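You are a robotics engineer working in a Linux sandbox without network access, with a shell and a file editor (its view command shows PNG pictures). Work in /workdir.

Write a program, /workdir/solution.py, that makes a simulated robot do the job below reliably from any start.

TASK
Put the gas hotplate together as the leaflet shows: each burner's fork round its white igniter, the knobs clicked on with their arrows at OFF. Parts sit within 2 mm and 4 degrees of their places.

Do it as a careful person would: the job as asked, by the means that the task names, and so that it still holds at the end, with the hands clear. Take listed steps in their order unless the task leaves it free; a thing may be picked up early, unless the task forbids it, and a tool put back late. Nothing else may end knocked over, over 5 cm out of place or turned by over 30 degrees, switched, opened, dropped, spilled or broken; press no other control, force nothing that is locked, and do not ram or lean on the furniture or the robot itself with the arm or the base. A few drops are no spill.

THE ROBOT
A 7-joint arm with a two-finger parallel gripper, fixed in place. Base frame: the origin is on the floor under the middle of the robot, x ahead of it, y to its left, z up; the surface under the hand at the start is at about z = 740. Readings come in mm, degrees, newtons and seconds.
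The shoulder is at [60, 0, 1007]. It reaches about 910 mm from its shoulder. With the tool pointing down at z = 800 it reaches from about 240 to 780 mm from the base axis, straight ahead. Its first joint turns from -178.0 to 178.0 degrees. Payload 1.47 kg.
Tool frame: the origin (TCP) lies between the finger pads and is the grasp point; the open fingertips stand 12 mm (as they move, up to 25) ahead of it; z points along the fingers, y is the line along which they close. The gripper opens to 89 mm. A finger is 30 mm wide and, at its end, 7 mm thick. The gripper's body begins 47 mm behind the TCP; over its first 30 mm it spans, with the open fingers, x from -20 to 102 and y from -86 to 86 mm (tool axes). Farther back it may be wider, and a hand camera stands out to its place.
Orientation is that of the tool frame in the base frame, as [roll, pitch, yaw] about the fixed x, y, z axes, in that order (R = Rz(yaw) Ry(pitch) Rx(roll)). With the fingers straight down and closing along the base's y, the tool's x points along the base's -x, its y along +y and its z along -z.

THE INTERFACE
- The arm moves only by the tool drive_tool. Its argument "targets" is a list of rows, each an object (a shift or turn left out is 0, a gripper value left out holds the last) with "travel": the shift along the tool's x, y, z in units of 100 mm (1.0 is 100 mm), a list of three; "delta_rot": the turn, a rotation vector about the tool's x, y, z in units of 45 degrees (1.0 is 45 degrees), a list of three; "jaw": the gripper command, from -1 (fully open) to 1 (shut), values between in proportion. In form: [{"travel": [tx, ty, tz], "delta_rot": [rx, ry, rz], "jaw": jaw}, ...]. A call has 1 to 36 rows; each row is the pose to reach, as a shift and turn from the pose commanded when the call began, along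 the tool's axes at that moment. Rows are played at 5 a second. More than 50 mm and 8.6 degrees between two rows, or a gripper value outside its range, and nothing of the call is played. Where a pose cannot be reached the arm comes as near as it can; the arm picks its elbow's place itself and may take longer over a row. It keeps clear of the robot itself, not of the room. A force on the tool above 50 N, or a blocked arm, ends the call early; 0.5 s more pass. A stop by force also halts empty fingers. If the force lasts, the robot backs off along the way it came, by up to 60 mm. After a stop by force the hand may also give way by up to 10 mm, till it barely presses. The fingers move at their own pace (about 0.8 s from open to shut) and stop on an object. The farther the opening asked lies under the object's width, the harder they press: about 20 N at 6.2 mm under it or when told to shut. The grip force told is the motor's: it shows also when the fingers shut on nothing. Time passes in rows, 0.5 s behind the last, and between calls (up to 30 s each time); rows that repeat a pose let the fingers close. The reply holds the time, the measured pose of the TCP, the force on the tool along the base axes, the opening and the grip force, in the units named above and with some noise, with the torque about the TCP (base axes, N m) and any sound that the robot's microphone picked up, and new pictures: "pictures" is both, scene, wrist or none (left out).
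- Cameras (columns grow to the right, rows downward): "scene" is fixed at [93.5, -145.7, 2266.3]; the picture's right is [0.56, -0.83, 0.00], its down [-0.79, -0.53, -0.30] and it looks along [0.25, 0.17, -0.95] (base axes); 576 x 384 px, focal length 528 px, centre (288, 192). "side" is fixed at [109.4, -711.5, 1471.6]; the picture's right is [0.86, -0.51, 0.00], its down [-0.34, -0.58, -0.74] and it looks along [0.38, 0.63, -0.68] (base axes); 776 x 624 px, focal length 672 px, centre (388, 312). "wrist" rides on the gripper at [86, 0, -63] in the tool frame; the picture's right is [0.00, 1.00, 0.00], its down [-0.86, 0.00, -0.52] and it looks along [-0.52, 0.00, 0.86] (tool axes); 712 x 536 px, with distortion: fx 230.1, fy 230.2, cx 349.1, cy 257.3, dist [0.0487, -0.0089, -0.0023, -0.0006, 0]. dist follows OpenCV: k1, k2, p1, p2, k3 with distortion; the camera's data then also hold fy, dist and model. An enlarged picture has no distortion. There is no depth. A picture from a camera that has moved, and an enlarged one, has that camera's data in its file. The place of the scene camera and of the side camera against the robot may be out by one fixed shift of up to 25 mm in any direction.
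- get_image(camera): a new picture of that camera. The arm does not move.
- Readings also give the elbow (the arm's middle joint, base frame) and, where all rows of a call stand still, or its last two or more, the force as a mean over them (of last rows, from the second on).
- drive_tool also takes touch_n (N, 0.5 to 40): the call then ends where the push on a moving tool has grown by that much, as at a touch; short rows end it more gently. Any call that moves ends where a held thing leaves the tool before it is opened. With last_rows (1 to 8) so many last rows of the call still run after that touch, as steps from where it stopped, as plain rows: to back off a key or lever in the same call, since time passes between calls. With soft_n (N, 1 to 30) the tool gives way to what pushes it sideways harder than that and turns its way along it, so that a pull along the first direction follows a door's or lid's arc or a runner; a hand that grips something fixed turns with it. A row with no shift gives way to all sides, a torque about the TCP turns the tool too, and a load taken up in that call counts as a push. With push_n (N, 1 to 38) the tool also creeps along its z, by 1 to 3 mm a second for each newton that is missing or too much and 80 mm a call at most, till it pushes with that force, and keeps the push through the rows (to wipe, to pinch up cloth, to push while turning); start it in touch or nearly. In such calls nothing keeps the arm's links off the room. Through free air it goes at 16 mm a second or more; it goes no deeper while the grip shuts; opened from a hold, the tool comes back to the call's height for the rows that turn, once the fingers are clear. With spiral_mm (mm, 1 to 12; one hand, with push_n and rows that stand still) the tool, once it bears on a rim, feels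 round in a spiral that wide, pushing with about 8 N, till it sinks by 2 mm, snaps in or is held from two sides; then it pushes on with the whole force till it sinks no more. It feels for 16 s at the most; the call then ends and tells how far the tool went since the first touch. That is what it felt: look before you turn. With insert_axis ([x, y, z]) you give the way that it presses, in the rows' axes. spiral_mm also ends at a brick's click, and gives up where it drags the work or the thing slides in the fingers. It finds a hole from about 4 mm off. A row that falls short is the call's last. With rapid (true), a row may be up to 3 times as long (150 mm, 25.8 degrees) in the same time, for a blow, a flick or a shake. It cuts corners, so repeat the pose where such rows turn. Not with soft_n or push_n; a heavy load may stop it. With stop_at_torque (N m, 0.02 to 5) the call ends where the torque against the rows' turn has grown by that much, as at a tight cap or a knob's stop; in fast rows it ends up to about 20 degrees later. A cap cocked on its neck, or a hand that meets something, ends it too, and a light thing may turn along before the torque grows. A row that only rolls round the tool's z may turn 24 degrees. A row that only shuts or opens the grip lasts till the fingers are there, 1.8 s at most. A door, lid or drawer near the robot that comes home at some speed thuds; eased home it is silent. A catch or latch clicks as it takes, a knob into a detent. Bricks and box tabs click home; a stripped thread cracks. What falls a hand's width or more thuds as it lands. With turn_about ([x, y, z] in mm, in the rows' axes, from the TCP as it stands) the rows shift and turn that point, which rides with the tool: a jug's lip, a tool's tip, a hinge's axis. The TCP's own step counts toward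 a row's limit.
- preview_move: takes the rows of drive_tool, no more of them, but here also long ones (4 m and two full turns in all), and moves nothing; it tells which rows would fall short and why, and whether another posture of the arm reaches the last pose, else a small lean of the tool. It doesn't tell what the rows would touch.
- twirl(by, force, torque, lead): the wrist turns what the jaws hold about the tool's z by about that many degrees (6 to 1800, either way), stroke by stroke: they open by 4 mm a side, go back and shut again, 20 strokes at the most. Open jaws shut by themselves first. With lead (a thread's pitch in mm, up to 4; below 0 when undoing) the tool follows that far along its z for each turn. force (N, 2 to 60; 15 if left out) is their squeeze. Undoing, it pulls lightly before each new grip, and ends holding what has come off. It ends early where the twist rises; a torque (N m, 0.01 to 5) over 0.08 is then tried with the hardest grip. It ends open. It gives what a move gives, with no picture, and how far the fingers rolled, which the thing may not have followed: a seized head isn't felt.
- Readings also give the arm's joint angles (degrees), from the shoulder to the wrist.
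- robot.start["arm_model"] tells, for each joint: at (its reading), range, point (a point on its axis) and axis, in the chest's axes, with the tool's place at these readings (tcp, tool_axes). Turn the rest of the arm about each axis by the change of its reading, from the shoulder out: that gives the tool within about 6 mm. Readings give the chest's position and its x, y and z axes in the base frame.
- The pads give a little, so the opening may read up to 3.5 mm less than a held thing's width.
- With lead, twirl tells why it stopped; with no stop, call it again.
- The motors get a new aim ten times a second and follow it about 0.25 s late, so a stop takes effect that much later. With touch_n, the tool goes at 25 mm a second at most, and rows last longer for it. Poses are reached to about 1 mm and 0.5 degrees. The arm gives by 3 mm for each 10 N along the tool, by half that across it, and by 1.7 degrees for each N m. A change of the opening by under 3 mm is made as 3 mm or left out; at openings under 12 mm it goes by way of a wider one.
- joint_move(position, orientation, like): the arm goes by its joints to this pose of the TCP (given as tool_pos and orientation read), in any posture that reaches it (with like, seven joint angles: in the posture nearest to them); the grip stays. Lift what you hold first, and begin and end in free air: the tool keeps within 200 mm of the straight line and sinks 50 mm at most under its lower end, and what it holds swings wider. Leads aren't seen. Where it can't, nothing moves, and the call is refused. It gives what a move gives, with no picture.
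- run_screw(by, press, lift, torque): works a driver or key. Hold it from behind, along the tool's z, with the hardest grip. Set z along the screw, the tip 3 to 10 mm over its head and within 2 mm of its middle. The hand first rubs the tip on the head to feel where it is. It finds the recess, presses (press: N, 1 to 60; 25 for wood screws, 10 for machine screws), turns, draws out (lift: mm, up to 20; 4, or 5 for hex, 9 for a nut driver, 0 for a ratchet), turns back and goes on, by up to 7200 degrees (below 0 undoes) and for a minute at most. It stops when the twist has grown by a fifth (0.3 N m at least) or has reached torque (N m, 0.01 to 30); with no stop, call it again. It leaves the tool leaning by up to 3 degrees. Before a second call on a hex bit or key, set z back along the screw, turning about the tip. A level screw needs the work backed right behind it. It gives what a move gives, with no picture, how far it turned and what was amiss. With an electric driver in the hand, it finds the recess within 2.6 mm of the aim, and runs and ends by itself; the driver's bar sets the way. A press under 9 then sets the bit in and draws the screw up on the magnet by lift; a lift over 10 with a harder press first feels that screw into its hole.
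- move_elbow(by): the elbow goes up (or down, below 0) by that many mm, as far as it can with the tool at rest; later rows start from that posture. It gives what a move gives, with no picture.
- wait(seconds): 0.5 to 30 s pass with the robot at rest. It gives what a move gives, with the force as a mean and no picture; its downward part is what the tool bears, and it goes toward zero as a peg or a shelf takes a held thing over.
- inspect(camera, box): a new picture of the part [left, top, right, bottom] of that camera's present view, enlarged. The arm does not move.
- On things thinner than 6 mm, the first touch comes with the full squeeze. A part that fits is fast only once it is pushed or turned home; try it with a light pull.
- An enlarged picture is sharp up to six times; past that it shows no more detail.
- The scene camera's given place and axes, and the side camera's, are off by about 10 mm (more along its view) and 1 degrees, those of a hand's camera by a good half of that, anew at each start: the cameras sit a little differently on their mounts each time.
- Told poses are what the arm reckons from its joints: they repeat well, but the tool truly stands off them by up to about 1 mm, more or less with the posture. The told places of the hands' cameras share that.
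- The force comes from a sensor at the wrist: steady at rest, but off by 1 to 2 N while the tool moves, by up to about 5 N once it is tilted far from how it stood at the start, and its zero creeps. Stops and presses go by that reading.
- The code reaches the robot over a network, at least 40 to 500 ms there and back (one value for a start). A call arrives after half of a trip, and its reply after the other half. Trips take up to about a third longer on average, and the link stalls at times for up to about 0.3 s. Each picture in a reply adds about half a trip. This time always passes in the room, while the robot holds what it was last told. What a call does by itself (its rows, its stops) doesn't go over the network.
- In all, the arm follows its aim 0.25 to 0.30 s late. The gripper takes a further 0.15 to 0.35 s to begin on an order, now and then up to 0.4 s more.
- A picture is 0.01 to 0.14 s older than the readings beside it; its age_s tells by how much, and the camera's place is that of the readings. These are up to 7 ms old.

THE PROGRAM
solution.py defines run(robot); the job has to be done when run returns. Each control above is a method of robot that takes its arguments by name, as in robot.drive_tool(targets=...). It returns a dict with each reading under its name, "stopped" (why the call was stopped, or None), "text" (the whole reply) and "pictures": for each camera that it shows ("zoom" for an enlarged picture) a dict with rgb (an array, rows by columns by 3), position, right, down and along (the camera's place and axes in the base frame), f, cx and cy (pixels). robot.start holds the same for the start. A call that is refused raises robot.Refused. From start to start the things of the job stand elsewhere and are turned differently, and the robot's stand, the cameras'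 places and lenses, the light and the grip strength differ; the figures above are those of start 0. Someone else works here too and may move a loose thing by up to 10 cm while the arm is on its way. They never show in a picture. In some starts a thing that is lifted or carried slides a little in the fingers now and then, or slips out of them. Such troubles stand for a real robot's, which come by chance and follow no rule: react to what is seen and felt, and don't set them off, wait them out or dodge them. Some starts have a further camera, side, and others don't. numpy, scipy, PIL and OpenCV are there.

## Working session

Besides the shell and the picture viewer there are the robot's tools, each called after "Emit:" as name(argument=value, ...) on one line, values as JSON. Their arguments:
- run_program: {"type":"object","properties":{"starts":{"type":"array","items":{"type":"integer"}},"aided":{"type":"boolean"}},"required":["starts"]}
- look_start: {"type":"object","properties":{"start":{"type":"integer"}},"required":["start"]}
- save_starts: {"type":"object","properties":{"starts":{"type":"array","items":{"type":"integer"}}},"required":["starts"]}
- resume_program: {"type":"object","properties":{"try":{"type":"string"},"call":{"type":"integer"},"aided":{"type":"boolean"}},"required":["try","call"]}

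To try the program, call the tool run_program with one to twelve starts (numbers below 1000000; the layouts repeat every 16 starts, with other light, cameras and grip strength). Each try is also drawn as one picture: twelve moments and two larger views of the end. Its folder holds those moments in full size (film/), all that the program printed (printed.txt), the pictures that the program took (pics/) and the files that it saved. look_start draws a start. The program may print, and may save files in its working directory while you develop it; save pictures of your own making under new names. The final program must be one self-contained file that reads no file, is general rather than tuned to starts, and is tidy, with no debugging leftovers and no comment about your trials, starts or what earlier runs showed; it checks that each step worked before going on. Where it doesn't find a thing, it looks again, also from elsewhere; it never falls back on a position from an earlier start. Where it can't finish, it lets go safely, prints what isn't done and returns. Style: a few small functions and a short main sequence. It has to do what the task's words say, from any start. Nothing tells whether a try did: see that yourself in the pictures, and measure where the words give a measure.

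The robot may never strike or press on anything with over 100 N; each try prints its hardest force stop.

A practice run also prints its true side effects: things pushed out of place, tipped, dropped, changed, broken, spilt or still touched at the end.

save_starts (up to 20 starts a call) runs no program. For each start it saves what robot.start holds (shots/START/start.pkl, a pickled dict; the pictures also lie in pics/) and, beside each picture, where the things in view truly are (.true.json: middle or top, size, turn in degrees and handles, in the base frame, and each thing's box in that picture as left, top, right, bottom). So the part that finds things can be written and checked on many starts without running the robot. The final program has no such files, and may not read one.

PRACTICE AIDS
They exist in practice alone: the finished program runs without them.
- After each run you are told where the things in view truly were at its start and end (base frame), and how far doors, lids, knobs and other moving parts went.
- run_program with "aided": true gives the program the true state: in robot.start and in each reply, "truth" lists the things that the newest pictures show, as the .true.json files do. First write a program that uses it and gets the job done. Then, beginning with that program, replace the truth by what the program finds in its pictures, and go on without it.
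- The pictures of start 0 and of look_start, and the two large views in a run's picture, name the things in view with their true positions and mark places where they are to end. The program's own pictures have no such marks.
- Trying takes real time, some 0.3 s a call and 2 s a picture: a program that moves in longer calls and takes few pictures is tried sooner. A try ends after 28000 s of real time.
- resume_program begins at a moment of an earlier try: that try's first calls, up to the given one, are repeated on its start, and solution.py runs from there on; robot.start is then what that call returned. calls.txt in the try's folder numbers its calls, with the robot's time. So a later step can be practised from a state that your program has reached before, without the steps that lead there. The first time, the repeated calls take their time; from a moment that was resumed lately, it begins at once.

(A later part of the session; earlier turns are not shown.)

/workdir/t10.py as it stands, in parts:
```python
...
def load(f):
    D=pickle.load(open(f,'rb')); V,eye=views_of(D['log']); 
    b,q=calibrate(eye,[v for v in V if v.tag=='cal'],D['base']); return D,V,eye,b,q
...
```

```bash
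cd /workdir; ls runs/030_start239 runs/030_start239/film | head -40; python - <<'E'
import pickle
L=pickle.load(open('runs/030_start239/log.pkl','rb'))
for t in L[-1]['truth']: print(t)
E
grep -nE "fit|seated|==|REVIEW" runs/030_start239/log.txt | sed -n '/inner burner disc/,$p' | cut -c1-200 | head -90
```

```text
runs/030_start239:
calls.txt
film
film.png
log.pkl
log.txt
pics
printed.txt
solution.py

runs/030_start239/film:
00_0s.png
01_30s.png
02_64s.png
03_104s.png
04_137s.png
05_181s.png
06_296s.png
07_372s.png
08_465s.png
09_641s.png
10_792s.png
11_978s.png
{'name': 'hotplate base', 'centre': [433.0, 81.0, 789.0], 'size': [460.0, 331.0, 97.0], 'yaw': -90.0, 'tilt': 0, 'foot_top_z': [740.0, 837.0]}
{'name': 'large drip ring', 'centre': [460.0, 191.0, 807.0], 'size': [178.0, 178.0, 14.0], 'yaw': -122.0, 'tilt': 0, 'foot_top_z': [800.0, 814.0]}
{'name': 'large burner body', 'centre': [455.0, 192.0, 822.0], 'size': [100.0, 112.0, 32.0], 'yaw': -90.0, 'tilt': 0, 'foot_top_z': [806.0, 838.0]}
{'name': 'large flame ring', 'centre': [460.0, 191.0, 834.0], 'size': [96.0, 96.0, 17.0], 'yaw': -82.0, 'tilt': 0, 'foot_top_z': [825.0, 842.0]}
{'name': 'black ring cap', 'centre': [461.0, 191.0, 843.0], 'size': [100.0, 100.0, 14.0], 'yaw': -162.0, 'tilt': 0, 'foot_top_z': [836.0, 850.0]}
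{'name': 'inner flame crown', 'centre': [461.0, 192.0, 836.0], 'size': [30.0, 32.0, 21.0], 'yaw': 172.0, 'tilt': 0, 'foot_top_z': [825.0, 846.0]}
{'name': 'inner burner disc', 'centre': [461.0, 193.0, 847.0], 'size': [36.0, 36.0, 14.0], 'yaw': -138.0, 'tilt': 0, 'foot_top_z': [840.0, 854.0]}
{'name': 'large grate', 'centre': [461.0, 192.0, 834.0], 'size': [204.0, 204.0, 68.0], 'yaw': -90.0, 'tilt': 0, 'foot_top_z': [800.0, 868.0]}
{'name': 'small drip ring', 'centre': [460.0, -44.0, 807.0], 'size': [134.0, 134.0, 14.0], 'yaw': 19.0, 'tilt': 0, 'foot_top_z': [800.0, 814.0]}
{'name': 'small burner body', 'centre': [454.0, -44.0, 821.0], 'size': [56.0, 68.0, 30.0], 'yaw': -90.0, 'tilt': 0, 'foot_top_z': [806.0, 836.0]}
{'name': 'small flame ring', 'centre': [461.0, -43.0, 834.0], 'size': [53.0, 53.0, 17.0], 'yaw': -57.0, 'tilt': 0, 'foot_top_z': [825.0, 842.0]}
{'name': 'small burner disc', 'centre': [460.0, -44.0, 843.0], 'size': [58.0, 58.0, 14.0], 'yaw': 175.0, 'tilt': 0, 'foot_top_z': [836.0, 850.0]}
{'name': 'small grate', 'centre': [461.0, -44.0, 834.0], 'size': [166.0, 166.0, 68.0], 'yaw': -90.0, 'tilt': 0, 'foot_top_z': [800.0, 868.0]}
{'name': 'red gas knob', 'centre': [309.0, -44.0, 817.0], 'size': [33.0, 34.0, 27.0], 'yaw': -90.0, 'tilt': 0, 'foot_top_z': [803.0, 830.0]}
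{'name': 'red gas knob', 'centre': [309.0, 141.0, 817.0], 'size': [33.0, 34.0, 27.0], 'yaw': -90.0, 'tilt': 0, 'foot_top_z': [803.0, 830.0]}
{'name': 'red gas knob', 'centre': [309.0, 241.0, 817.0], 'size': [33.0, 34.0, 27.0], 'yaw': -90.0, 'tilt': 0, 'foot_top_z': [803.0, 830.0]}
189:== inner burner disc
194:  fit measure  #70 q0.92 s3 d[ 1.7  5.  -0.2  0.  -0.   0. ] ERR [-1.3 -0.  -0.1] tilt 0/0 [441.7 611.  739.9]
199:  fit measure_load  #71 q0.76 s4 d[-0.1  0.5  0.  -0.2 -0.4 -0. ] ERR [-1.1 -0.4  0. ] tilt 1/0 [460.9 190.6 863. ]
205:  fit put_on  #72 q0.93 s2 d[ 0.6  0.6 -0.8 -0.  -0.1 -0. ] ERR [-0.4 -0.2 -0.2] tilt 0/0 [460.6 191.8 839.8]
206:  seated True [ 0.6  0.6  0.  -0.  -0.1  0. ]
207:== black ring cap
210:  fit measure  #73 q0.79 s3 d[ 5.2  0.3 -0.1 -0.   0.  -0. ] ERR [-0.8  1.3 -0. ] tilt 0/0 [747.2 -13.7 740. ]
215:  fit measure_load  #74 q0.75 s4 d[-0.   0.2 -0.2 -0.1  0.  -0. ] ERR [-0.3  1.  -0. ] tilt 0/0 [459.7 192.  872. ]
221:  fit put_on  #75 q0.67 s2 d[ 0.2 -0.7 -0.2  0.  -0.  -0. ] ERR [-0.6  0.3  0.4] tilt 0/0 [460.4 191.3 836.4]
222:  seated True [ 0.2 -0.7 -0.   0.  -0.  -0. ]
223:== small burner disc
226:  fit measure  #76 q0.87 s3 d[ 8.8 -0.9 -0.1  0.   0.   0. ] ERR [-0.2  1.1 -0.1] tilt 0/0 [ 812.8 -262.9  739.9]
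231:  fit measure_load  #77 q0.77 s4 d[-0.   0.4  0.1  0.5  0.1  0. ] ERR [-0.9  0.8  0.1] tilt 0/0 [459.1 -43.2 860.1]
237:  fit put_on  #78 q0.78 s2 d[ 0.1 -0.1 -1.2  0.4 -0.1  0. ] ERR [-0.3  0.5 -0.2] tilt 0/0 [459.8 -43.5 835.8]
238:  seated True [ 0.1 -0.1 -0.   0.4 -0.1 -0. ]
240:  fit review large drip ring #79 q0.52 s2 d[ 0.5 -0.9  0.   3.   0.8 -0. ] ERR [-0.5  0.1  0.6] tilt 2/0 [459.6 191.3 800.6]
242:  fit review inner burner disc #80 q0.92 s2 d[-0.3  0.7 -0.6 -0.1 -0.1  0. ] ERR [-0.3 -0.4 -0.1] tilt 0/0 [460.7 192.5 839.9]
246:  fit review inner burner disc #83 q0.90 s2 d[-0.5  0.6 -0.8  0.1  0.   0. ] ERR [-0.5 -0.4 -0.2] tilt 0/0 [460.5 192.6 839.8]
248:  fit review black ring cap #84 q0.75 s2 d[-0.2 -0.2 -0.3 -0.5 -0.5 -0. ] ERR [-0.6 -0.   0.3] tilt 1/0 [460.5 191.  836.3]
250:  fit review small drip ring #85 q0.62 s2 d[-0.4  0.2  0.2  1.7  1.1  0. ] ERR [-0.4  0.5  0.6] tilt 0/0 [459.6 -43.5 800.6]
252:  fit review small burner disc #86 q0.88 s2 d[ 0.3 -0.1 -0.9  0.  -0.2 -0. ] ERR [-0.   0.3  0. ] tilt 0/0 [460.  -43.7 836. ]
253:  REVIEW open: []
254:== large grate
259:  fit measure  #87 q0.87 s3 d[ 0.5  0.7  0.3 -0.   0.   0.1] ERR [-0.5  0.7  0.1] tilt 0/0 yaw 0.1 [598.5 454.7 740.3]
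264:  fit measure_load  #88 q0.76 s4 d[-0.5  0.4  2.5  0.1  8.   0.2] ERR [-0.5  0.2  0.4] tilt 8/8 yaw -0.0 [607.  455.3 778.9]
280:  fit review large drip ring #105 q0.55 s2 d[-0.1 -0.1 -0.2  0.2 -0.4 -0. ] ERR [-0.7  0.2  0.4] tilt 2/0 [459.4 191.3 800.4]
282:  fit review inner burner disc #106 q0.92 s2 d[ 0.1  0.2 -0.5 -0.1 -0.1 -0. ] ERR [-0.4 -0.3  0.1] tilt 0/0 [460.6 192.7 840.1]
286:  fit review inner burner disc #109 q0.91 s2 d[-0.1  0.1 -0.7 -0.   0.2 -0. ] ERR [-0.5 -0.3 -0.1] tilt 0/0 [460.5 192.7 839.9]
288:  fit review black ring cap #110 q0.75 s2 d[ 0.1  0.2 -0.3  0.1  0.   0. ] ERR [-0.7  0.2  0.2] tilt 1/0 [460.4 191.2 836.2]
290:  fit review small drip ring #111 q0.62 s2 d[-0.1  0.1  0.2 -0.2 -0.4 -0. ] ERR [-0.6  0.5  0.8] tilt 0/0 [459.5 -43.5 800.8]
292:  fit review small burner disc #112 q0.90 s2 d[-0.  -0.1 -0.7 -0.1 -0.  -0. ] ERR [-0.   0.3  0.2] tilt 0/0 [460.  -43.7 836.2]
293:  REVIEW open: ['large grate']
296:  fit measure  #113 q0.88 s3 d[ 0.3  0.  -0.   0.  -0.   0. ] ERR [-0.8  0.1 -0.2] tilt 0/0 yaw -0.4 [610.2 456.1 740. ]
303:  fit measure  #114 q0.84 s4 d[-0.6 -0.2 -0.4  0.  -0.  -0.2] ERR [-0.8  0.2 -0.1] tilt 0/0 yaw 0.1 [573.2 443.2 740.1]
306:  fit measure  #115 q0.84 s3 d[-0.1 -0.1  0.1 -0.  -0.   0. ] ERR [-0.7  0.3  0. ] tilt 0/0 yaw 0.2 [573.3 443.3 740.2]
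311:  fit measure_load  #116 q0.78 s4 d[-0.2  0.1  1.5  0.3  4.4  0.1] ERR [-1.3  0.8  0.2] tilt 4/4 yaw 0.1 [577.1 444.2 781.5]
313:  fit measure_load  #117 q0.73 s4 d[-0.1  0.1  0.2 -0.1  0.6  0.1] ERR [-0.1 -0.  -0.2] tilt 4/5 yaw -0.1 [459.5 190.8 909.1]
317:  fit measure_load  #118 q0.75 s4 d[  0.4  -0.3  -0.3   0.  -20.8   0. ] ERR [-1.   0.3 -0.4] tilt 0/0 yaw -0.1 [460.2 192.3 800.8]
322:  fit put_on  #119 q0.77 s2 d[-0.8 -0.8  0.5 -0.  -0.  -0. ] ERR [-0.4  0.4  0.3] tilt 0/0 yaw -0.0 [460.6 192.4 800.5]
326:  fit put_on  #122 q0.73 s2 d[-0.6 -0.7  0.2  0.  -0.  -0. ] ERR [-0.5  0.4  0.1] tilt 0/0 yaw -0.0 [460.4 192.3 800.3]
327:  seated True [-0.6 -0.7  0.2  0.  -0.  -0. ]
328:== small grate
331:  fit measure  #123 q0.72 s3 d[ 0.9 -0.2  0.2  0.  -0.  -0.6] ERR [0.3 0.9 0.1] tilt 0/0 yaw 0.4 [ 542.3 -277.1  740.3]
336:  fit measure_load  #124 q0.81 s4 d[-0.2 -0.6  0.3  0.1  0.1 -0. ] ERR [-0.2  1.2 -0.4] tilt 0/0 yaw 0.3 [ 542.7 -276.8  784.8]
338:  fit measure_load  #125 q0.76 s4 d[  0.   -0.1  -0.2  -0.1 -21.6  -0. ] ERR [0.2 0.8 0.4] tilt 0/0 yaw -0.3 [460.4 -43.3 910.6]
344:  fit put_on  #126 q0.70 s2 d[ 0.1 -0.5 -0.   0.1 -0.1 -0.2] ERR [-0.6  0.7  0.2] tilt 0/0 yaw -0.2 [460.3 -43.3 800.4]
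345:  seated True [ 0.1 -0.5  0.   0.1 -0.1 -0.2]
346:== red gas knob
348:  fit measure_turn  #127 q0.85 s4 d[-2.7 -0.4  0.   0.  -0.  11.9] ERR [ 0.4  0.7 -0.3] tilt 0/0 yaw -0.1 [ 478.4 -425.3  740.1]
351:  fit measure  #128 q0.86 s3 d[ 0.1  0.  -0.   0.  -0.   0.2] ERR [ 0.3  0.7 -0.4] tilt 0/0 yaw 0.1 [ 478.3 -425.3  740. ]
356:  fit measure_load  #129 q0.90 s4 d[-0.1  0.1 -0.1  0.   0.4 -0.2] ERR [-0.   0.4  0.7] tilt 0/0 yaw 0.1 [308.  241.4 833.1]
363:  fit put_on  #130 q0.89 s2 d[0.6 0.3 0.4 0.4 0.  0.1] ERR [0.1 0.  0.1] tilt 0/0 yaw 0.1 [309.1 241.  803.5]
364:  seated True [0.6 0.3 0.4 0.4 0.  0.1]
365:== red gas knob
367:  fit measure_turn  #131 q0.92 s4 d[ 1.  -1.6  0.   0.  -0.  47.3] ERR [ 0.3  0.1 -0.3] tilt 0/0 yaw -0.7 [ 418.3 -451.9  740.1]
370:  fit measure  #132 q0.89 s3 d[ 0.1 -0.  -0.  -0.   0.   0.3] ERR [ 0.4  0.1 -0.3] tilt 0/0 yaw -0.4 [ 418.4 -451.9  740.1]
377:  fit measure  #133 q0.89 s4 d[-1.  -1.  -0.4  0.  -0.  -0.6] ERR [1.4 1.  1. ] tilt 0/0 yaw -0.3 [ 418.3 -453.1  741.4]
380:  fit measure  #134 q0.89 s3 d[-0.2  1.6 -0.3  0.  -0.   0.4] ERR [-0.1  0.1  0.7] tilt 0/0 yaw 0.1 [ 416.9 -453.9  741.1]
385:  fit measure_load  #135 q0.92 s4 d[-0.2  0.3  0.5 -0.1 -0.2  0.1] ERR [0.2 0.5 1.1] tilt 1/0 yaw -0.2 [309.1 141.4 833.5]
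392:  fit put_on  #136 q0.84 s2 d[ 0.5  0.3  0.1  0.3  0.  -0.2] ERR [ 0.   0.2 -0. ] tilt 0/0 yaw -0.2 [309.1 141.2 803.4]
393:  seated True [ 0.5  0.3  0.1  0.3  0.  -0.2]
394:== red gas knob
396:  fit measure_turn  #137 q0.90 s4 d[-0.6 -0.8  0.   0.   0.   1.9] ERR [ 0.4  0.2 -0.3] tilt 0/0 yaw -0.1 [ 335.4 -384.8  740.1]
399:  fit measure  #138 q0.89 s3 d[ 0.1  0.1  0.1 -0.   0.  -0.5] ERR [ 0.4  0.3 -0.2] tilt 0/0 yaw -0.6 [ 335.4 -384.7  740.2]
406:  fit measure  #139 q0.86 s4 d[ 0.8  0.4 -0.1 -0.  -0.  -0.5] ERR [0.1 0.7 0.2] tilt 0/0 yaw -0.5 [ 335.  -384.3  740.6]
409:  fit measure  #140 q0.90 s3 d[ 0.2  0.6 -0.1  0.  -0.   0.3] ERR [-0.6  0.9  0.1] tilt 0/0 yaw -0.2 [ 334.4 -384.1  740.5]
414:  fit measure_load  #141 q0.96 s4 d[-0.1  0.2 -0.1 -0.1  0.   0.1] ERR [0.6 0.5 1.2] tilt 0/0 yaw -0.4 [308.5 -43.6 833.6]
421:  fit put_on  #142 q0.90 s2 d[0.5 0.3 0.  0.1 0.2 0. ] ERR [-0.   0.1  0.2] tilt 0/0 yaw 0.0 [309.  -43.8 803.6]
422:  seated True [0.5 0.3 0.  0.1 0.2 0. ]
424:  fit review red gas knob #143 q0.90 s2 d[-0.4 -0.1  0.1  0.  -0.1  0. ] ERR [-0.1  0.4  0.3] tilt 0/0 yaw 0.1 [309.  241.4 803.7]
426:  fit review red gas knob #144 q0.93 s2 d[ 0.3  0.1  0.3 -0.1  0.   0.1] ERR [ 0.2 -0.2  0.3] tilt 0/0 yaw -0.1 [309.2 140.8 803.7]
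428:  fit review red gas knob #145 q0.89 s2 d[ 0.   0.1  0.2 -0.  -0.1  0. ] ERR [0.1 0.1 0.4] tilt 0/0 yaw 0.0 [309.1 -43.9 803.8]
430:  fit review large drip ring #146 q0.50 s2 d[-0.1 -0.2  0.  -0.4  0.1  0. ] ERR [-0.9  0.1  0.4] tilt 2/0 [459.2 191.2 800.4]
432:  fit review inner burner disc #147 q0.93 s2 d[ 0.3 -0.1 -0.5  0.1 -0.4  0. ] ERR [-0.3 -0.5  0. ] tilt 0/0 [460.7 192.5 840. ]
436:  fit review inner burner disc #150 q0.91 s2 d[ 0.2  0.1 -0.3  0.1 -0.4  0. ] ERR [-0.3 -0.3  0.3] tilt 0/0 [460.8 192.7 840.3]
438:  fit review black ring cap #151 q0.66 s2 d[-0.   0.  -0.3 -0.2 -0.  -0. ] ERR [-0.7  0.2  0.3] tilt 1/0 [460.4 191.2 836.3]
440:  fit review large grate #152 q0.77 s2 d[-0.2 -0.  -0.1  0.   0.1  0. ] ERR [-0.4  0.4  0. ] tilt 0/0 yaw -0.0 [460.6 192.3 800.2]
444:  fit review large grate #155 q0.80 s2 d[-0.1  0.1 -0.  -0.   0.  -0. ] ERR [-0.4  0.3  0.1] tilt 0/0 yaw -0.0 [460.5 192.2 800.3]
446:  fit review small drip ring #156 q0.55 s2 d[ 0.1  0.   0.   0.1  0.1 -0. ] ERR [-0.5  0.6  0.8] tilt 0/0 [459.5 -43.4 800.8]
448:  fit review small burner disc #157 q0.89 s2 d[-0.3 -0.1 -0.7 -0.2  0.  -0. ] ERR [-0.3  0.3  0.3] tilt 0/0 [459.7 -43.7 836.3]
450:  fit review small grate #158 q0.85 s2 d[-0.2 -0.1  0.1 -0.2  0.2  0. ] ERR [-0.6  0.6  0.3] tilt 0/0 yaw -0.2 [460.3 -43.5 800.5]
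451:  REVIEW open: []
```

```bash
cd /workdir; for s in 215 221 240; do echo "--- $s"; sed -n '/== inner burner disc/,/== large grate/p' runs/030_start$s/log.txt | sed -n '1,/== large grate/p' | grep -vE "travel|review (small|large)" | sed -E 's/ +/ /g; s/J \[[^]]*\]//; s/t [0-9.]+$//' | cut -c1-170; done
```

```text
--- 215
== inner burner disc
 untwist [-17. -12. 8. 113. 2. 79. -1.] None
 plan tilt 12 roll 3 -> -4 cost 9 {'lifted': True}
 fit measure #63 q0.95 s3 d[ 0.4 4.3 -0.1 -0. -0. -0. ] ERR [-0.6 0.3 0.4] tilt 0/0 [436.4 578.3 740.4]
 . pick_up 2 None ok [436.0, 579.1, 794.3] e [-0.7 0.3 -1.4] F [-1.2, 0.0, 0.4] w 46.4 G 0.1  
 . pick_up 8 {'touch_n': 5} None ok [436.9, 578.4, 771.2] e [ 0.2 -0.4 -0.5] F [-0.7, -0.2, 0.3] w 46.0 G 0.0  
 . pick_up 3 0 ok [436.9, 578.4, 771.3] e [ 0.1 -0.3 -0.3] F [-0.8, -0.3, 0.3] w 36.0 G 21.7  
 fit measure_load #64 q0.76 s4 d[-0. 0.6 0.2 0.1 -0.2 -0. ] ERR [-0.1 1. -0. ] tilt 0/0 [473.9 179.9 863. ]
 . carry_to 3 {'touch_n': 8} None ok [474.5, 180.7, 880.5] e [ 0.9 -0.5 -0.6] F [-0.4, -0.5, -0.5] w 36.0 G 22.0  
 . carry_to 7 {'touch_n': 4} None NO [474.9, 181.0, 874.7] e [ 1.3 -0.2 6.6] F [-1.1, -0.2, -0.1] w 36.0 G 21.7  @ 6 TOUCH 
 down [ 1. 0.8 2.6 0.2 0.1 -0.1]
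 . let_go 3 43.0 ok [474.0, 181.6, 874.6] e [-0.9 0.6 -0.1] F [-0.7, -0.2, 0.1] w 42.8 G 0.0  
 . let_go 8 None ok [474.3, 181.1, 934.6] e [-0.6 0. -0.1] F [-0.6, -0.1, -0.1] w 42.8 G 0.1  
 fit put_on #65 q0.96 s2 d[ 0.6 0.6 -1. -0. -0.1 0. ] ERR [0.3 0.9 0.1] tilt 0/0 [474.3 180.9 840.1]
 seated True [ 0.6 0.6 0. -0. -0.1 0. ]
== black ring cap
 plan tilt 0 roll 21 -> 1 cost 1 {'lifted': True}
 fit measure #66 q0.83 s3 d[ 3.6 0.2 0. 0. -0. -0. ] ERR [0.6 1.2 0.6] tilt 0/0 [745.6 -51.8 740.6]
 . pick_up 2 None ok [732.0, -12.8, 797.5] e [ 0.5 0.3 -0.3] F [-0.4, -0.1, 0.2] w 28.9 G 0.0  
 . pick_up 8 {'touch_n': 5} None ok [731.3, -12.7, 773.1] e [-0.2 0.4 -0.7] F [-0.4, -0.3, 0.5] w 28.9 G 0.0  
 . pick_up 3 0 ok [731.3, -12.7, 773.5] e [-0.2 0.3 -0.1] F [-0.5, -0.1, 0.5] w 18.9 G 21.8  
 fit measure_load #67 q0.82 s4 d[-0.5 -0.2 0. 0.1 -0.2 0. ] ERR [-0.5 0.5 0.5] tilt 0/0 [472.4 180.5 872.5]
 . carry_to 3 {'touch_n': 8} None ok [453.4, 217.0, 891.2] e [0.3 0. 0.2] F [-0.9, -0.1, -2.7] w 18.9 G 21.8  
 . carry_to 13 {'touch_n': 4} None NO [453.6, 217.4, 869.4] e [0.5 0.4 3.4] F [-0.5, -0.5, -2.4] w 18.9 G 21.9  @ 13 TOUCH 
 down [ 0.5 0.4 -0.6 -0. 0.2 0.1]
 . let_go 3 22.4 ok [453.0, 217.1, 869.8] e [-0.6 -0.3 0.4] F [-0.5, 0.1, 0.9] w 22.4 G 0.0  
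 . let_go 7 None ok [452.4, 217.3, 929.3] e [-1.1 -0.3 -0.1] F [-0.6, -0.2, 0.0] w 22.4 G 0.1  
 fit put_on #68 q0.73 s2 d[ 0.3 0.2 -0.6 -0.2 -0.2 0. ] ERR [-0.3 1.1 0.5] tilt 0/0 [473.8 181.1 836.5]
 seated True [ 0.3 0.2 0. -0.2 -0.2 0. ]
== small burner disc
 plan tilt 12 roll -5 -> -3 cost 14 {'lifted': True}
 fit measure #69 q0.91 s3 d[ 2.9 0.6 -0.3 0. -0. 0. ] ERR [0.9 0.6 0.3] tilt 0/0 [ 720.9 -311.4 740.3]
 . pick_up 2 None ok [721.0, -313.1, 793.2] e [-0.9 -1.1 0.6] F [-0.6, -0.3, 0.1] w 68.0 G 0.1  
 . pick_up 9 {'touch_n': 5} None ok [721.0, -312.4, 768.5] e [-0.9 -0.4 -0.1] F [-0.4, -0.3, 0.0] w 68.0 G 0.0  
 . pick_up 3 0 ok [721.2, -312.5, 769.0] e [-0.5 -0.4 0.4] F [-0.6, -0.4, 0.1] w 58.0 G 22.2  
 fit measure_load #70 q0.59 s4 d[-0.7 0.9 1.6 -0.5 0.3 -0. ] ERR [ 0.3 0.5 -0.2] tilt 1/1 [472.3 -55.6 858.8]
 . carry_to 3 {'touch_n': 8} None ok [473.7, -55.1, 876.5] e [-0.6 -0.7 -0.3] F [-0.7, -0.2, -1.9] w 57.6 G 22.0  
 . carry_to 7 {'touch_n': 4} None NO [474.5, -54.3, 867.0] e [0.2 0.1 3.2] F [-0.7, -0.1, 0.1] w 57.6 G 21.4  @ 7 TOUCH 
 down [ 0.2 0. -0.8 -0. -0.1 0.2]
 . let_go 3 64.6 ok [473.9, -54.8, 866.7] e [-0.6 -0.5 -0.3] F [-0.5, -0.1, -0.2] w 65.3 G 0.0  
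 . let_go 8 None ok [473.5, -55.6, 926.7] e [-0.9 -0.9 -0.3] F [-0.3, -0.1, -0.2] w 65.3 G 0.0  
 fit put_on #71 q0.85 s2 d[-0.4 -0.5 -0.9 0. -0.3 0. ] ERR [-0. 0.2 0.4] tilt 0/0 [473. -54.8 836.4]
 seated True [-0.4 -0.5 -0. 0. -0.3 -0. ]
 fit review inner burner disc #73 q0.96 s2 d[ 1. -0.5 -0.9 0.1 0.1 -0. ] ERR [-0.3 0.9 0.2] tilt 0/0 [474.7 179.9 840.2]
 fit review inner burner disc #76 q0.95 s2 d[ 0.9 -0.4 -0.5 0.5 0.3 0. ] ERR [-0.3 0.9 0.6] tilt 0/0 [474.7 180. 840.6]
 fit review black ring cap #77 q0.83 s2 d[ 0.3 -0.2 -0.5 0.2 -0.4 -0. ] ERR [0. 0.9 0.5] tilt 0/0 [474.1 181. 836.5]
 REVIEW open: ['inner burner disc']
== inner burner disc
 plan tilt 20 roll -43 -> -44 cost 33 {'lifted': False}
 fit measure #80 q0.91 s3 d[ 0.1 0.1 -0.3 0. -0. -0. ] ERR [-0.2 1. 0.8] tilt 0/0 [474.9 180. 840.8]
 . pick_up 2 None ok [475.2, 179.8, 896.8] e [-0.1 0.4 -0.4] F [-0.7, -0.4, 0.2] w 45.6 G 0.0  
 . pick_up 8 {'touch_n': 5} None ok [475.9, 179.1, 872.8] e [ 0.5 -0.4 -0.4] F [-0.7, -0.4, 0.1] w 45.6 G 0.0  
 . pick_up 3 0 ok [475.9, 179.2, 873.0] e [ 0.4 -0.2 -0.1] F [-0.9, -0.4, 0.2] w 36.0 G 21.6  
 . put_on 2 {'touch_n': 8} None ok [474.6, 180.4, 873.1] e [ 0. 0.1 -0.2] F [-0.2, -0.7, 0.3] w 36.0 G 22.3  
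 . let_go 3 43.0 ok [474.5, 180.5, 873.2] e [-0.1 0.2 -0. ] F [-0.8, -0.4, 0.2] w 42.8 G 0.1  
 . let_go 8 None ok [474.5, 180.6, 933.8] e [-0.2 -0. 0.6] F [-0.8, -0.2, -0.3] w 42.8 G 0.2  
 fit put_on #81 q0.90 s2 d[-0.2 -0.1 -0.5 0.1 -0.1 -0. ] ERR [0.2 0.9 0.6] tilt 0/0 [473.2 180.9 840.6]
 seated True [-0.2 -0.1 -0. 0.1 -0.1 -0. ]
 fit review inner burner disc #83 q0.94 s2 d[ 0.4 -0. -0.8 0.1 -0.1 0. ] ERR [0.5 0.6 0.2] tilt 0/0 [473.5 180.6 840.2]
 fit review black ring cap #84 q0.85 s2 d[ 0. 0. -0.3 0. -0. -0. ] ERR [0. 1. 0.7] tilt 1/0 [474.1 181. 836.7]
 REVIEW open: []
== large grate
--- 221
== inner burner disc
 plan tilt 12 roll -2 -> 1 cost 8 {'lifted': True}
 fit measure #36 q0.96 s3 d[ 1.3 2.8 -0.2 -0. -0. 0. ] ERR [ 0.3 -0.2 0.3] tilt 0/0 [485.3 542.8 740.3]
 . pick_up 2 None ok [484.2, 543.5, 797.2] e [-1.4 0.3 1.6] F [-0.1, 0.0, -0.2] w 45.6 G 0.1  
 . pick_up 9 {'touch_n': 5} None ok [484.1, 543.5, 771.7] e [-1.5 0.3 0.1] F [0.1, -0.2, -0.2] w 45.6 G 0.1  
 . pick_up 3 0 ok [484.2, 543.5, 772.1] e [-1. 0.2 0.4] F [0.1, -0.2, -0.1] w 35.5 G 23.9  
 fit measure_load #37 q0.74 s4 d[-0.5 -1. 0.5 0.3 -0.3 0. ] ERR [-0.9 -0.5 -0.6] tilt 1/0 [499. 146.6 863.4]
 . carry_to 3 {'touch_n': 8} None ok [500.0, 146.7, 881.9] e [-0.5 0.2 -0.5] F [-0.1, 0.6, -0.9] w 35.5 G 23.8  
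 . carry_to 7 {'touch_n': 4} None NO [500.8, 146.5, 872.2] e [0.3 0. 2.8] F [0.0, -0.1, 0.5] w 35.5 G 23.9  @ 7 TOUCH 
 down [ 0.1 0.1 -1.2 -0.1 0.2 0. ]
 . let_go 3 42.5 ok [500.5, 146.4, 872.1] e [-0.3 -0.1 -0.1] F [0.1, -0.3, -0.1] w 42.3 G 0.1  
 . let_go 8 None ok [500.1, 146.6, 932.1] e [-0.6 -0.1 -0.1] F [0.1, 0.2, -0.4] w 42.8 G 0.0  
 fit put_on #38 q0.96 s2 d[-0.1 0.5 -1.1 -0.1 -0.1 -0. ] ERR [-0.3 -0.4 -0.1] tilt 0/0 [500.7 146.5 839.9]
 seated True [-0.1 0.5 0. -0.1 -0.1 0. ]
== black ring cap
 plan tilt 0 roll -85 -> -3 cost 11 {'lifted': True}
 fit measure #39 q0.80 s3 d[ 4.2 -0.3 -0.3 -0. 0. -0. ] ERR [-0.8 -1.3 0.3] tilt 0/0 [784.2 -60.3 740.3]
 . pick_up 2 None ok [743.5, -60.5, 798.0] e [ 0.5 -0.2 0.6] F [-0.1, 0.2, -0.2] w 28.7 G 0.1  
 . pick_up 9 {'touch_n': 5} None ok [743.0, -59.8, 773.9] e [0. 0.5 0.5] F [0.3, 0.0, 0.0] w 28.4 G 0.2  
 . pick_up 3 0 ok [742.8, -59.8, 773.9] e [-0.2 0.4 0.3] F [0.1, 0.2, 0.3] w 18.9 G 23.6  
 fit measure_load #40 q0.80 s4 d[-0. -0.2 -0.1 -0.1 -0.1 -0. ] ERR [-0.5 -0.1 0.3] tilt 0/0 [500.5 146.9 872.3]
 . carry_to 3 {'touch_n': 8} None ok [507.2, 105.8, 891.2] e [ 0.1 0.8 -0.3] F [0.2, -0.2, -2.9] w 18.9 G 23.6  
 . carry_to 13 {'touch_n': 4} None NO [507.8, 105.1, 869.8] e [0.7 0.1 3.3] F [0.0, -0.1, -2.1] w 18.9 G 24.4  @ 13 TOUCH 
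 down [-0.1 -0.8 -0.8 0.1 0.1 -0.2]
 . let_go 3 22.4 ok [507.8, 105.1, 869.8] e [0. 0. 0.] F [0.2, -0.1, 0.1] w 22.4 G 0.0  
 . let_go 7 None ok [507.6, 104.3, 929.9] e [-0.3 -0.4 0.1] F [0.2, -0.3, -0.2] w 22.4 G 0.1  
 fit put_on #41 q0.72 s2 d[-0.4 -0.7 -0.7 0.2 -0.1 -0. ] ERR [ 0.2 -0.2 0.4] tilt 0/0 [501.2 145.8 836.4]
 seated True [-0.4 -0.7 0. 0.2 -0.1 -0. ]
== small burner disc
 handy [-79.1 11.7] 0
 fit measure #42 q0.93 s3 d[ 2.8 -2.1 -0.3 0. -0. -0. ] ERR [-0.2 -1.1 0.2] tilt 0/0 [ 806.8 -404.1 740.2]
 . pick_up 2 None ok [801.0, -400.8, 793.6] e [ 0.4 1. -0.9] F [-0.4, 0.0, -0.8] w 67.7 G 0.1  
 . pick_up 8 {'touch_n': 5} None ok [801.3, -401.2, 769.8] e [ 0.7 0.6 -0.7] F [0.2, 0.0, -0.5] w 67.7 G 0.0  
 . pick_up 3 0 ok [801.2, -401.4, 769.8] e [ 0.4 0.3 -0.6] F [0.4, -0.2, -0.5] w 57.6 G 23.4  
 . make_handy 9 None ok [720.3, -387.3, 772.4] e [1. 0.4 1.3] F [2.2, -0.6, 2.2] w 57.6 G 24.0  
 . let_go 3 64.6 ok [720.0, -386.8, 772.5] e [0.5 0.8 1.1] F [2.2, -0.5, 2.3] w 63.9 G 0.0  
 . let_go 7 None ok [719.2, -387.5, 830.3] e [-0.3 0.2 -1.1] F [0.1, -0.5, -0.1] w 63.9 G 0.0  
 fit measure #43 q0.94 s4 d[-0.5 1. -1.4 -0. -0. 0. ] ERR [-0.8 -1.1 1.3] tilt 1/0 [ 725.1 -389.1 741.3]
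 plan tilt 26 roll 0 -> 31 cost 19 {'lifted': True}
 fit measure #44 q0.91 s3 d[ 0. 0.2 -1.1 -0. -0. 0. ] ERR [-0.8 -0.8 0.3] tilt 1/0 [ 725.1 -388.9 740.3]
 . pick_up 2 None ok [724.0, -388.3, 794.3] e [-0.5 -0.2 -0. ] F [-0.1, -0.4, 0.1] w 68.0 G 0.1  
 . pick_up 8 {'touch_n': 5} None ok [724.6, -388.4, 770.1] e [ 0.1 -0.1 -0.2] F [0.2, 0.0, 0.0] w 68.0 G 0.0  
 . pick_up 3 0 ok [724.5, -388.7, 770.0] e [-0. -0.4 -0.3] F [-0.1, 0.2, -0.2] w 57.6 G 23.3  
 fit measure_load #45 q0.80 s4 d[ 0.1 0.5 0.4 0. 0.2 -0. ] ERR [-0.3 -0.1 0.2] tilt 0/0 [500.7 -88.1 859.2]
 . carry_to 3 {'touch_n': 8} None ok [499.3, -88.9, 875.9] e [ 0.7 0.3 -0.2] F [0.3, 0.1, -2.0] w 57.6 G 23.4  
 . carry_to 7 {'touch_n': 4} None NO [499.6, -88.6, 866.0] e [1. 0.6 2.9] F [-0.2, 0.2, -0.2] w 57.6 G 23.7  @ 7 TOUCH 
 down [ 1.2 -0.6 -1.1 -0.3 -0.1 -0.1]
 . let_go 3 64.6 ok [499.6, -88.6, 866.0] e [0. 0. 0.] F [0.1, 0.1, -0.3] w 63.9 G 0.1  
 . let_go 7 None ok [499.2, -88.9, 926.2] e [-0.3 -0.6 0.2] F [-0.2, 0.1, -0.5] w 63.9 G 0.0  
 fit put_on #46 q0.89 s2 d[ 0.8 -0.6 -0.9 -0. 0.2 0. ] ERR [-0.5 -0.7 0.1] tilt 0/0 [500.5 -88.7 836.1]
 seated True [ 0.8 -0.6 0. -0. 0.2 -0. ]
 fit review inner burner disc #48 q0.94 s2 d[-0.3 0.7 -0.8 -0.1 0.2 -0. ] ERR [-0.2 -0.7 0.2] tilt 0/0 [500.8 147.3 840.2]
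 fit review inner burner disc #51 q0.94 s2 d[-0.5 0.9 -1. -0. 0. -0. ] ERR [-0.3 -0.4 0. ] tilt 0/0 [500.7 147.6 840. ]
 fit review black ring cap #52 q0.77 s2 d[ 0.1 -0.1 -0.5 -0.4 0.1 -0. ] ERR [ 0.3 -0.1 0.5] tilt 0/0 [501.3 145.9 836.5]
 REVIEW open: ['inner burner disc']
== inner burner disc
 plan tilt 20 roll -9 -> -9 cost 33 {'lifted': False}
 fit measure #55 q0.92 s3 d[-0. 0.1 -0.3 0. -0. -0. ] ERR [-0.3 -0.3 0.7] tilt 0/0 [500.7 147.7 840.7]
 . pick_up 2 None ok [501.5, 148.2, 896.6] e [ 0.2 0.2 -0.5] F [0.0, 0.0, -0.2] w 46.1 G 0.1  
 . pick_up 8 {'touch_n': 5} None ok [501.6, 147.6, 872.7] e [ 0.3 -0.3 -0.4] F [0.1, 0.0, 0.0] w 46.1 G 0.1  
 . pick_up 3 0 ok [501.6, 147.7, 873.0] e [ 0.2 -0.1 -0. ] F [-0.1, -0.3, 0.3] w 35.5 G 24.2  
 . put_on 2 {'touch_n': 8} None ok [500.9, 146.5, 872.8] e [-0.5 0.5 -0.5] F [0.0, 0.4, 0.3] w 35.5 G 23.8  
 . let_go 3 42.5 ok [500.7, 146.3, 873.1] e [-0.6 0.2 -0.1] F [0.0, -0.3, 0.1] w 42.8 G 0.0  
 . let_go 8 None ok [501.4, 145.8, 934.0] e [ 0.1 -0.1 0.8] F [-0.3, 0.1, -0.5] w 42.8 G 0.1  
 fit put_on #56 q0.92 s2 d[-0.7 -0.6 -0.5 0. -0.1 -0. ] ERR [-0.4 -0. 0.5] tilt 0/0 [499.6 146. 840.5]
 seated True [-0.7 -0.6 -0. 0. -0.1 -0. ]
 fit review inner burner disc #58 q0.94 s2 d[ 0.1 -0.1 -0.7 -0.2 0.1 0. ] ERR [-0.4 -0.2 0.3] tilt 0/0 [499.6 145.8 840.3]
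 fit review black ring cap #59 q0.75 s2 d[ 0. -0. -0.7 0.1 -0. 0. ] ERR [ 0.4 -0.1 0.3] tilt 0/0 [501.4 145.9 836.3]
 REVIEW open: []
== large grate
--- 240
== inner burner disc
 plan tilt 12 roll -5 -> -4 cost 9 {'lifted': True}
 fit measure #39 q0.95 s3 d[ 1.3 5.8 -0.3 0. -0. 0. ] ERR [ 0.3 -0.2 -0.2] tilt 0/0 [365.3 653.8 739.8]
 . pick_up 2 None ok [365.9, 654.8, 794.9] e [ 0.3 0.5 -0.2] F [0.2, 0.5, 0.8] w 45.6 G 0.1  
 . pick_up 8 {'touch_n': 5} None ok [365.9, 654.4, 770.5] e [ 0.3 0.1 -0.6] F [0.3, 0.6, 0.4] w 45.6 G 0.1  
 . pick_up 3 0 ok [366.3, 654.0, 770.7] e [ 0.7 -0.3 -0.3] F [0.4, 0.2, 0.5] w 36.0 G 27.2  
 fit measure_load #40 q0.69 s4 d[-0.4 0.9 0.3 -0.1 0.2 -0. ] ERR [-0. -0.2 -0.1] tilt 1/0 [395. 11.8 863.9]
 . carry_to 3 {'touch_n': 8} None ok [396.1, 13.3, 881.9] e [0.5 0.4 0.9] F [0.7, 0.4, 0.4] w 36.0 G 27.2  
 . carry_to 7 {'touch_n': 4} None NO [396.3, 13.2, 870.9] e [0.7 0.3 2.9] F [0.5, 0.0, 1.3] w 36.0 G 27.8  @ 7 TOUCH 
 down [ 0.2 0.7 -1.1 -0. -0.3 0. ]
 . let_go 3 43.0 ok [396.4, 13.2, 870.9] e [0.1 0. 0. ] F [0.7, 0.4, 0.8] w 42.7 G 0.0  
 . let_go 8 None ok [395.7, 12.8, 931.1] e [-0.6 -0.5 0.2] F [0.4, 0.4, 0.4] w 42.7 G 0.0  
 fit put_on #41 q0.95 s2 d[ 0.5 0.9 -1. 0. 0. 0. ] ERR [-0.4 -0.2 -0.3] tilt 0/0 [395.6 12.8 839.7]
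 seated True [ 0.5 0.9 -0. 0. 0. 0. ]
== black ring cap
 plan tilt 0 roll 13 -> -1 cost 0 {'lifted': True}
 fit measure #42 q0.80 s3 d[ 3.7 1.3 -0.2 -0. -0. -0. ] ERR [-0.3 0.3 -0.1] tilt 0/0 [741.7 43.3 739.9]
 . pick_up 2 None ok [727.2, 81.8, 796.9] e [-0.4 -0.2 -0.2] F [0.3, 0.4, 0.4] w 28.8 G 0.1  
 . pick_up 8 {'touch_n': 5} None ok [727.6, 82.0, 772.5] e [ 0. -0. -0.6] F [0.2, 0.5, 0.2] w 28.8 G 0.0  
 . pick_up 3 0 ok [727.5, 82.0, 772.7] e [-0.1 -0. -0.3] F [-0.5, 0.7, 1.2] w 18.7 G 27.7  
 fit measure_load #43 q0.73 s4 d[ 0.6 0.2 0.1 0.1 -0. -0. ] ERR [ 0.1 -0.5 -0.4] tilt 0/0 [395.1 12.5 871.6]
 . carry_to 3 {'touch_n': 8} None ok [388.0, 53.5, 890.4] e [-0.1 -0.2 -0.1] F [0.4, 0.5, -2.5] w 18.7 G 27.7  
 . carry_to 13 {'touch_n': 4} None NO [388.0, 53.4, 869.0] e [-0.1 -0.3 3.5] F [0.2, 0.8, -2.3] w 18.7 G 27.6  @ 13 TOUCH 
 down [-0.2 -0.3 -0.6 0.2 0.2 -0.1]
 . let_go 3 22.2 ok [388.1, 53.5, 869.0] e [0.1 0.1 0. ] F [-0.1, 1.0, 0.5] w 22.3 G 0.0  
 . let_go 8 None ok [388.0, 53.5, 928.5] e [-0. 0.4 -0.5] F [0.3, 0.2, 0.1] w 22.3 G 0.1  
 fit put_on #44 q0.71 s2 d[ 0.2 -0.1 -0.6 -0.1 -0.1 0. ] ERR [-0.3 -0.3 -0. ] tilt 0/0 [394.7 12.6 836. ]
 seated True [ 0.2 -0.1 -0. -0.1 -0.1 0. ]
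== small burner disc
 plan tilt 12 roll -4 -> 2 cost 9 {'lifted': True}
 fit measure #45 q0.86 s3 d[ 2.9 -2.1 -0.3 0. -0. -0. ] ERR [-0.1 -0.1 -0.1] tilt 0/0 [ 636.9 -418.1 739.9]
 . pick_up 2 None ok [638.8, -418.7, 793.6] e [1. 0.1 1.4] F [0.4, 0.4, 0.1] w 67.9 G 0.0  
 . pick_up 9 {'touch_n': 5} None ok [638.2, -418.7, 768.8] e [0.4 0.1 0.6] F [0.5, 0.6, 0.9] w 67.9 G 0.0  
 . pick_up 3 0 ok [638.3, -419.1, 769.6] e [ 0.4 -0.3 1.2] F [0.4, 0.7, 0.9] w 58.1 G 28.0  
 fit measure_load #46 q0.67 s4 d[-0.1 -0.1 0.5 -0.1 -0.2 0. ] ERR [ 0.3 0.1 -1.3] tilt 0/0 [402.3 248.1 859.7]
 . carry_to 3 {'touch_n': 8} None ok [404.5, 248.3, 876.0] e [ 1. -0.5 0.5] F [0.6, 0.6, -0.9] w 58.1 G 27.9  
 . carry_to 7 {'touch_n': 4} None NO [404.3, 248.8, 865.6] e [0.8 0. 3.1] F [0.4, 0.4, 0.6] w 58.1 G 27.8  @ 7 TOUCH 
 down [ 0.1 -0.7 -0.9 0.2 0.1 0.1]
 . let_go 3 65.1 ok [404.3, 248.8, 865.6] e [0. 0. 0.] F [0.4, 0.4, 0.5] w 64.8 G 0.1  
 . let_go 7 None ok [403.3, 248.5, 925.6] e [-1.1 -0.1 0. ] F [0.3, 0.6, 0.7] w 65.3 G 0.0  
 fit put_on #47 q0.86 s2 d[ 0. -0.8 -0.6 -0.1 0. -0. ] ERR [-0.1 -0.4 -0.3] tilt 0/0 [402.9 247.6 835.7]
 seated True [ 0. -0.8 -0. -0.1 0. -0. ]
 fit review inner burner disc #49 q0.93 s2 d[ 1.5 -1. -0.8 0.5 0.2 0. ] ERR [ 0.3 -0.1 -0.1] tilt 0/0 [395.4 10.9 839.9]
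 fit review inner burner disc #52 q0.93 s2 d[ 1.4 -1.1 -0.7 0.4 0.1 -0. ] ERR [ 0.3 -0. -0. ] tilt 0/0 [395.3 11. 840. ]
 fit review black ring cap #53 q0.82 s2 d[ 0.3 -0.3 -0.4 0.2 -0.8 -0. ] ERR [-0.2 -0.7 0.2] tilt 1/0 [394.9 12.3 836.2]
 REVIEW open: ['inner burner disc']
== inner burner disc
 plan tilt 20 roll -24 -> -24 cost 29 {'lifted': False}
 fit measure #56 q0.89 s3 d[ 0.1 -0. -0.3 0. -0. 0. ] ERR [ 0.3 -0.1 0.4] tilt 0/0 [395.3 10.9 840.4]
 . pick_up 2 None ok [395.5, 10.4, 896.8] e [-0.2 -0.1 0. ] F [0.5, 0.0, 1.2] w 46.3 G 0.0  
 . pick_up 9 {'touch_n': 5} None ok [395.7, 10.4, 872.6] e [-0. -0.2 -0.2] F [0.3, 0.4, 0.7] w 46.3 G 0.2  
 . pick_up 3 0 ok [395.8, 10.5, 872.9] e [ 0.1 -0. 0.2] F [0.1, 0.7, 0.7] w 35.5 G 28.5  
 . put_on 3 {'touch_n': 8} None ok [395.4, 12.3, 873.1] e [ 0.2 -0.2 -0.1] F [0.5, 0.2, 0.8] w 35.5 G 28.6  
 . let_go 3 42.5 ok [395.4, 12.3, 873.1] e [ 0.1 -0.2 -0. ] F [0.3, 0.4, 0.7] w 42.5 G 0.1  
 . let_go 8 None ok [394.5, 12.5, 933.5] e [-0.7 0.2 0.4] F [0.4, 0.2, 0.7] w 42.5 G 0.0  
 fit put_on #57 q0.87 s2 d[ 0. -0.6 -0.8 0.2 -0.1 -0. ] ERR [ 0. -0.5 -0.1] tilt 0/0 [394. 12.5 839.9]
 seated True [ 0. -0.6 -0. 0.2 -0.1 -0. ]
 fit review inner burner disc #59 q0.92 s2 d[ 0. 0. -0.5 0.1 -0. 0. ] ERR [ 0. -0.5 0.1] tilt 0/0 [394.1 12.5 840.1]
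 fit review black ring cap #60 q0.82 s2 d[-0.3 -0.1 -0.6 -0. 0.2 0. ] ERR [-0.4 -0.7 0.1] tilt 1/0 [394.6 12.3 836.1]
 REVIEW open: []
== large grate
```

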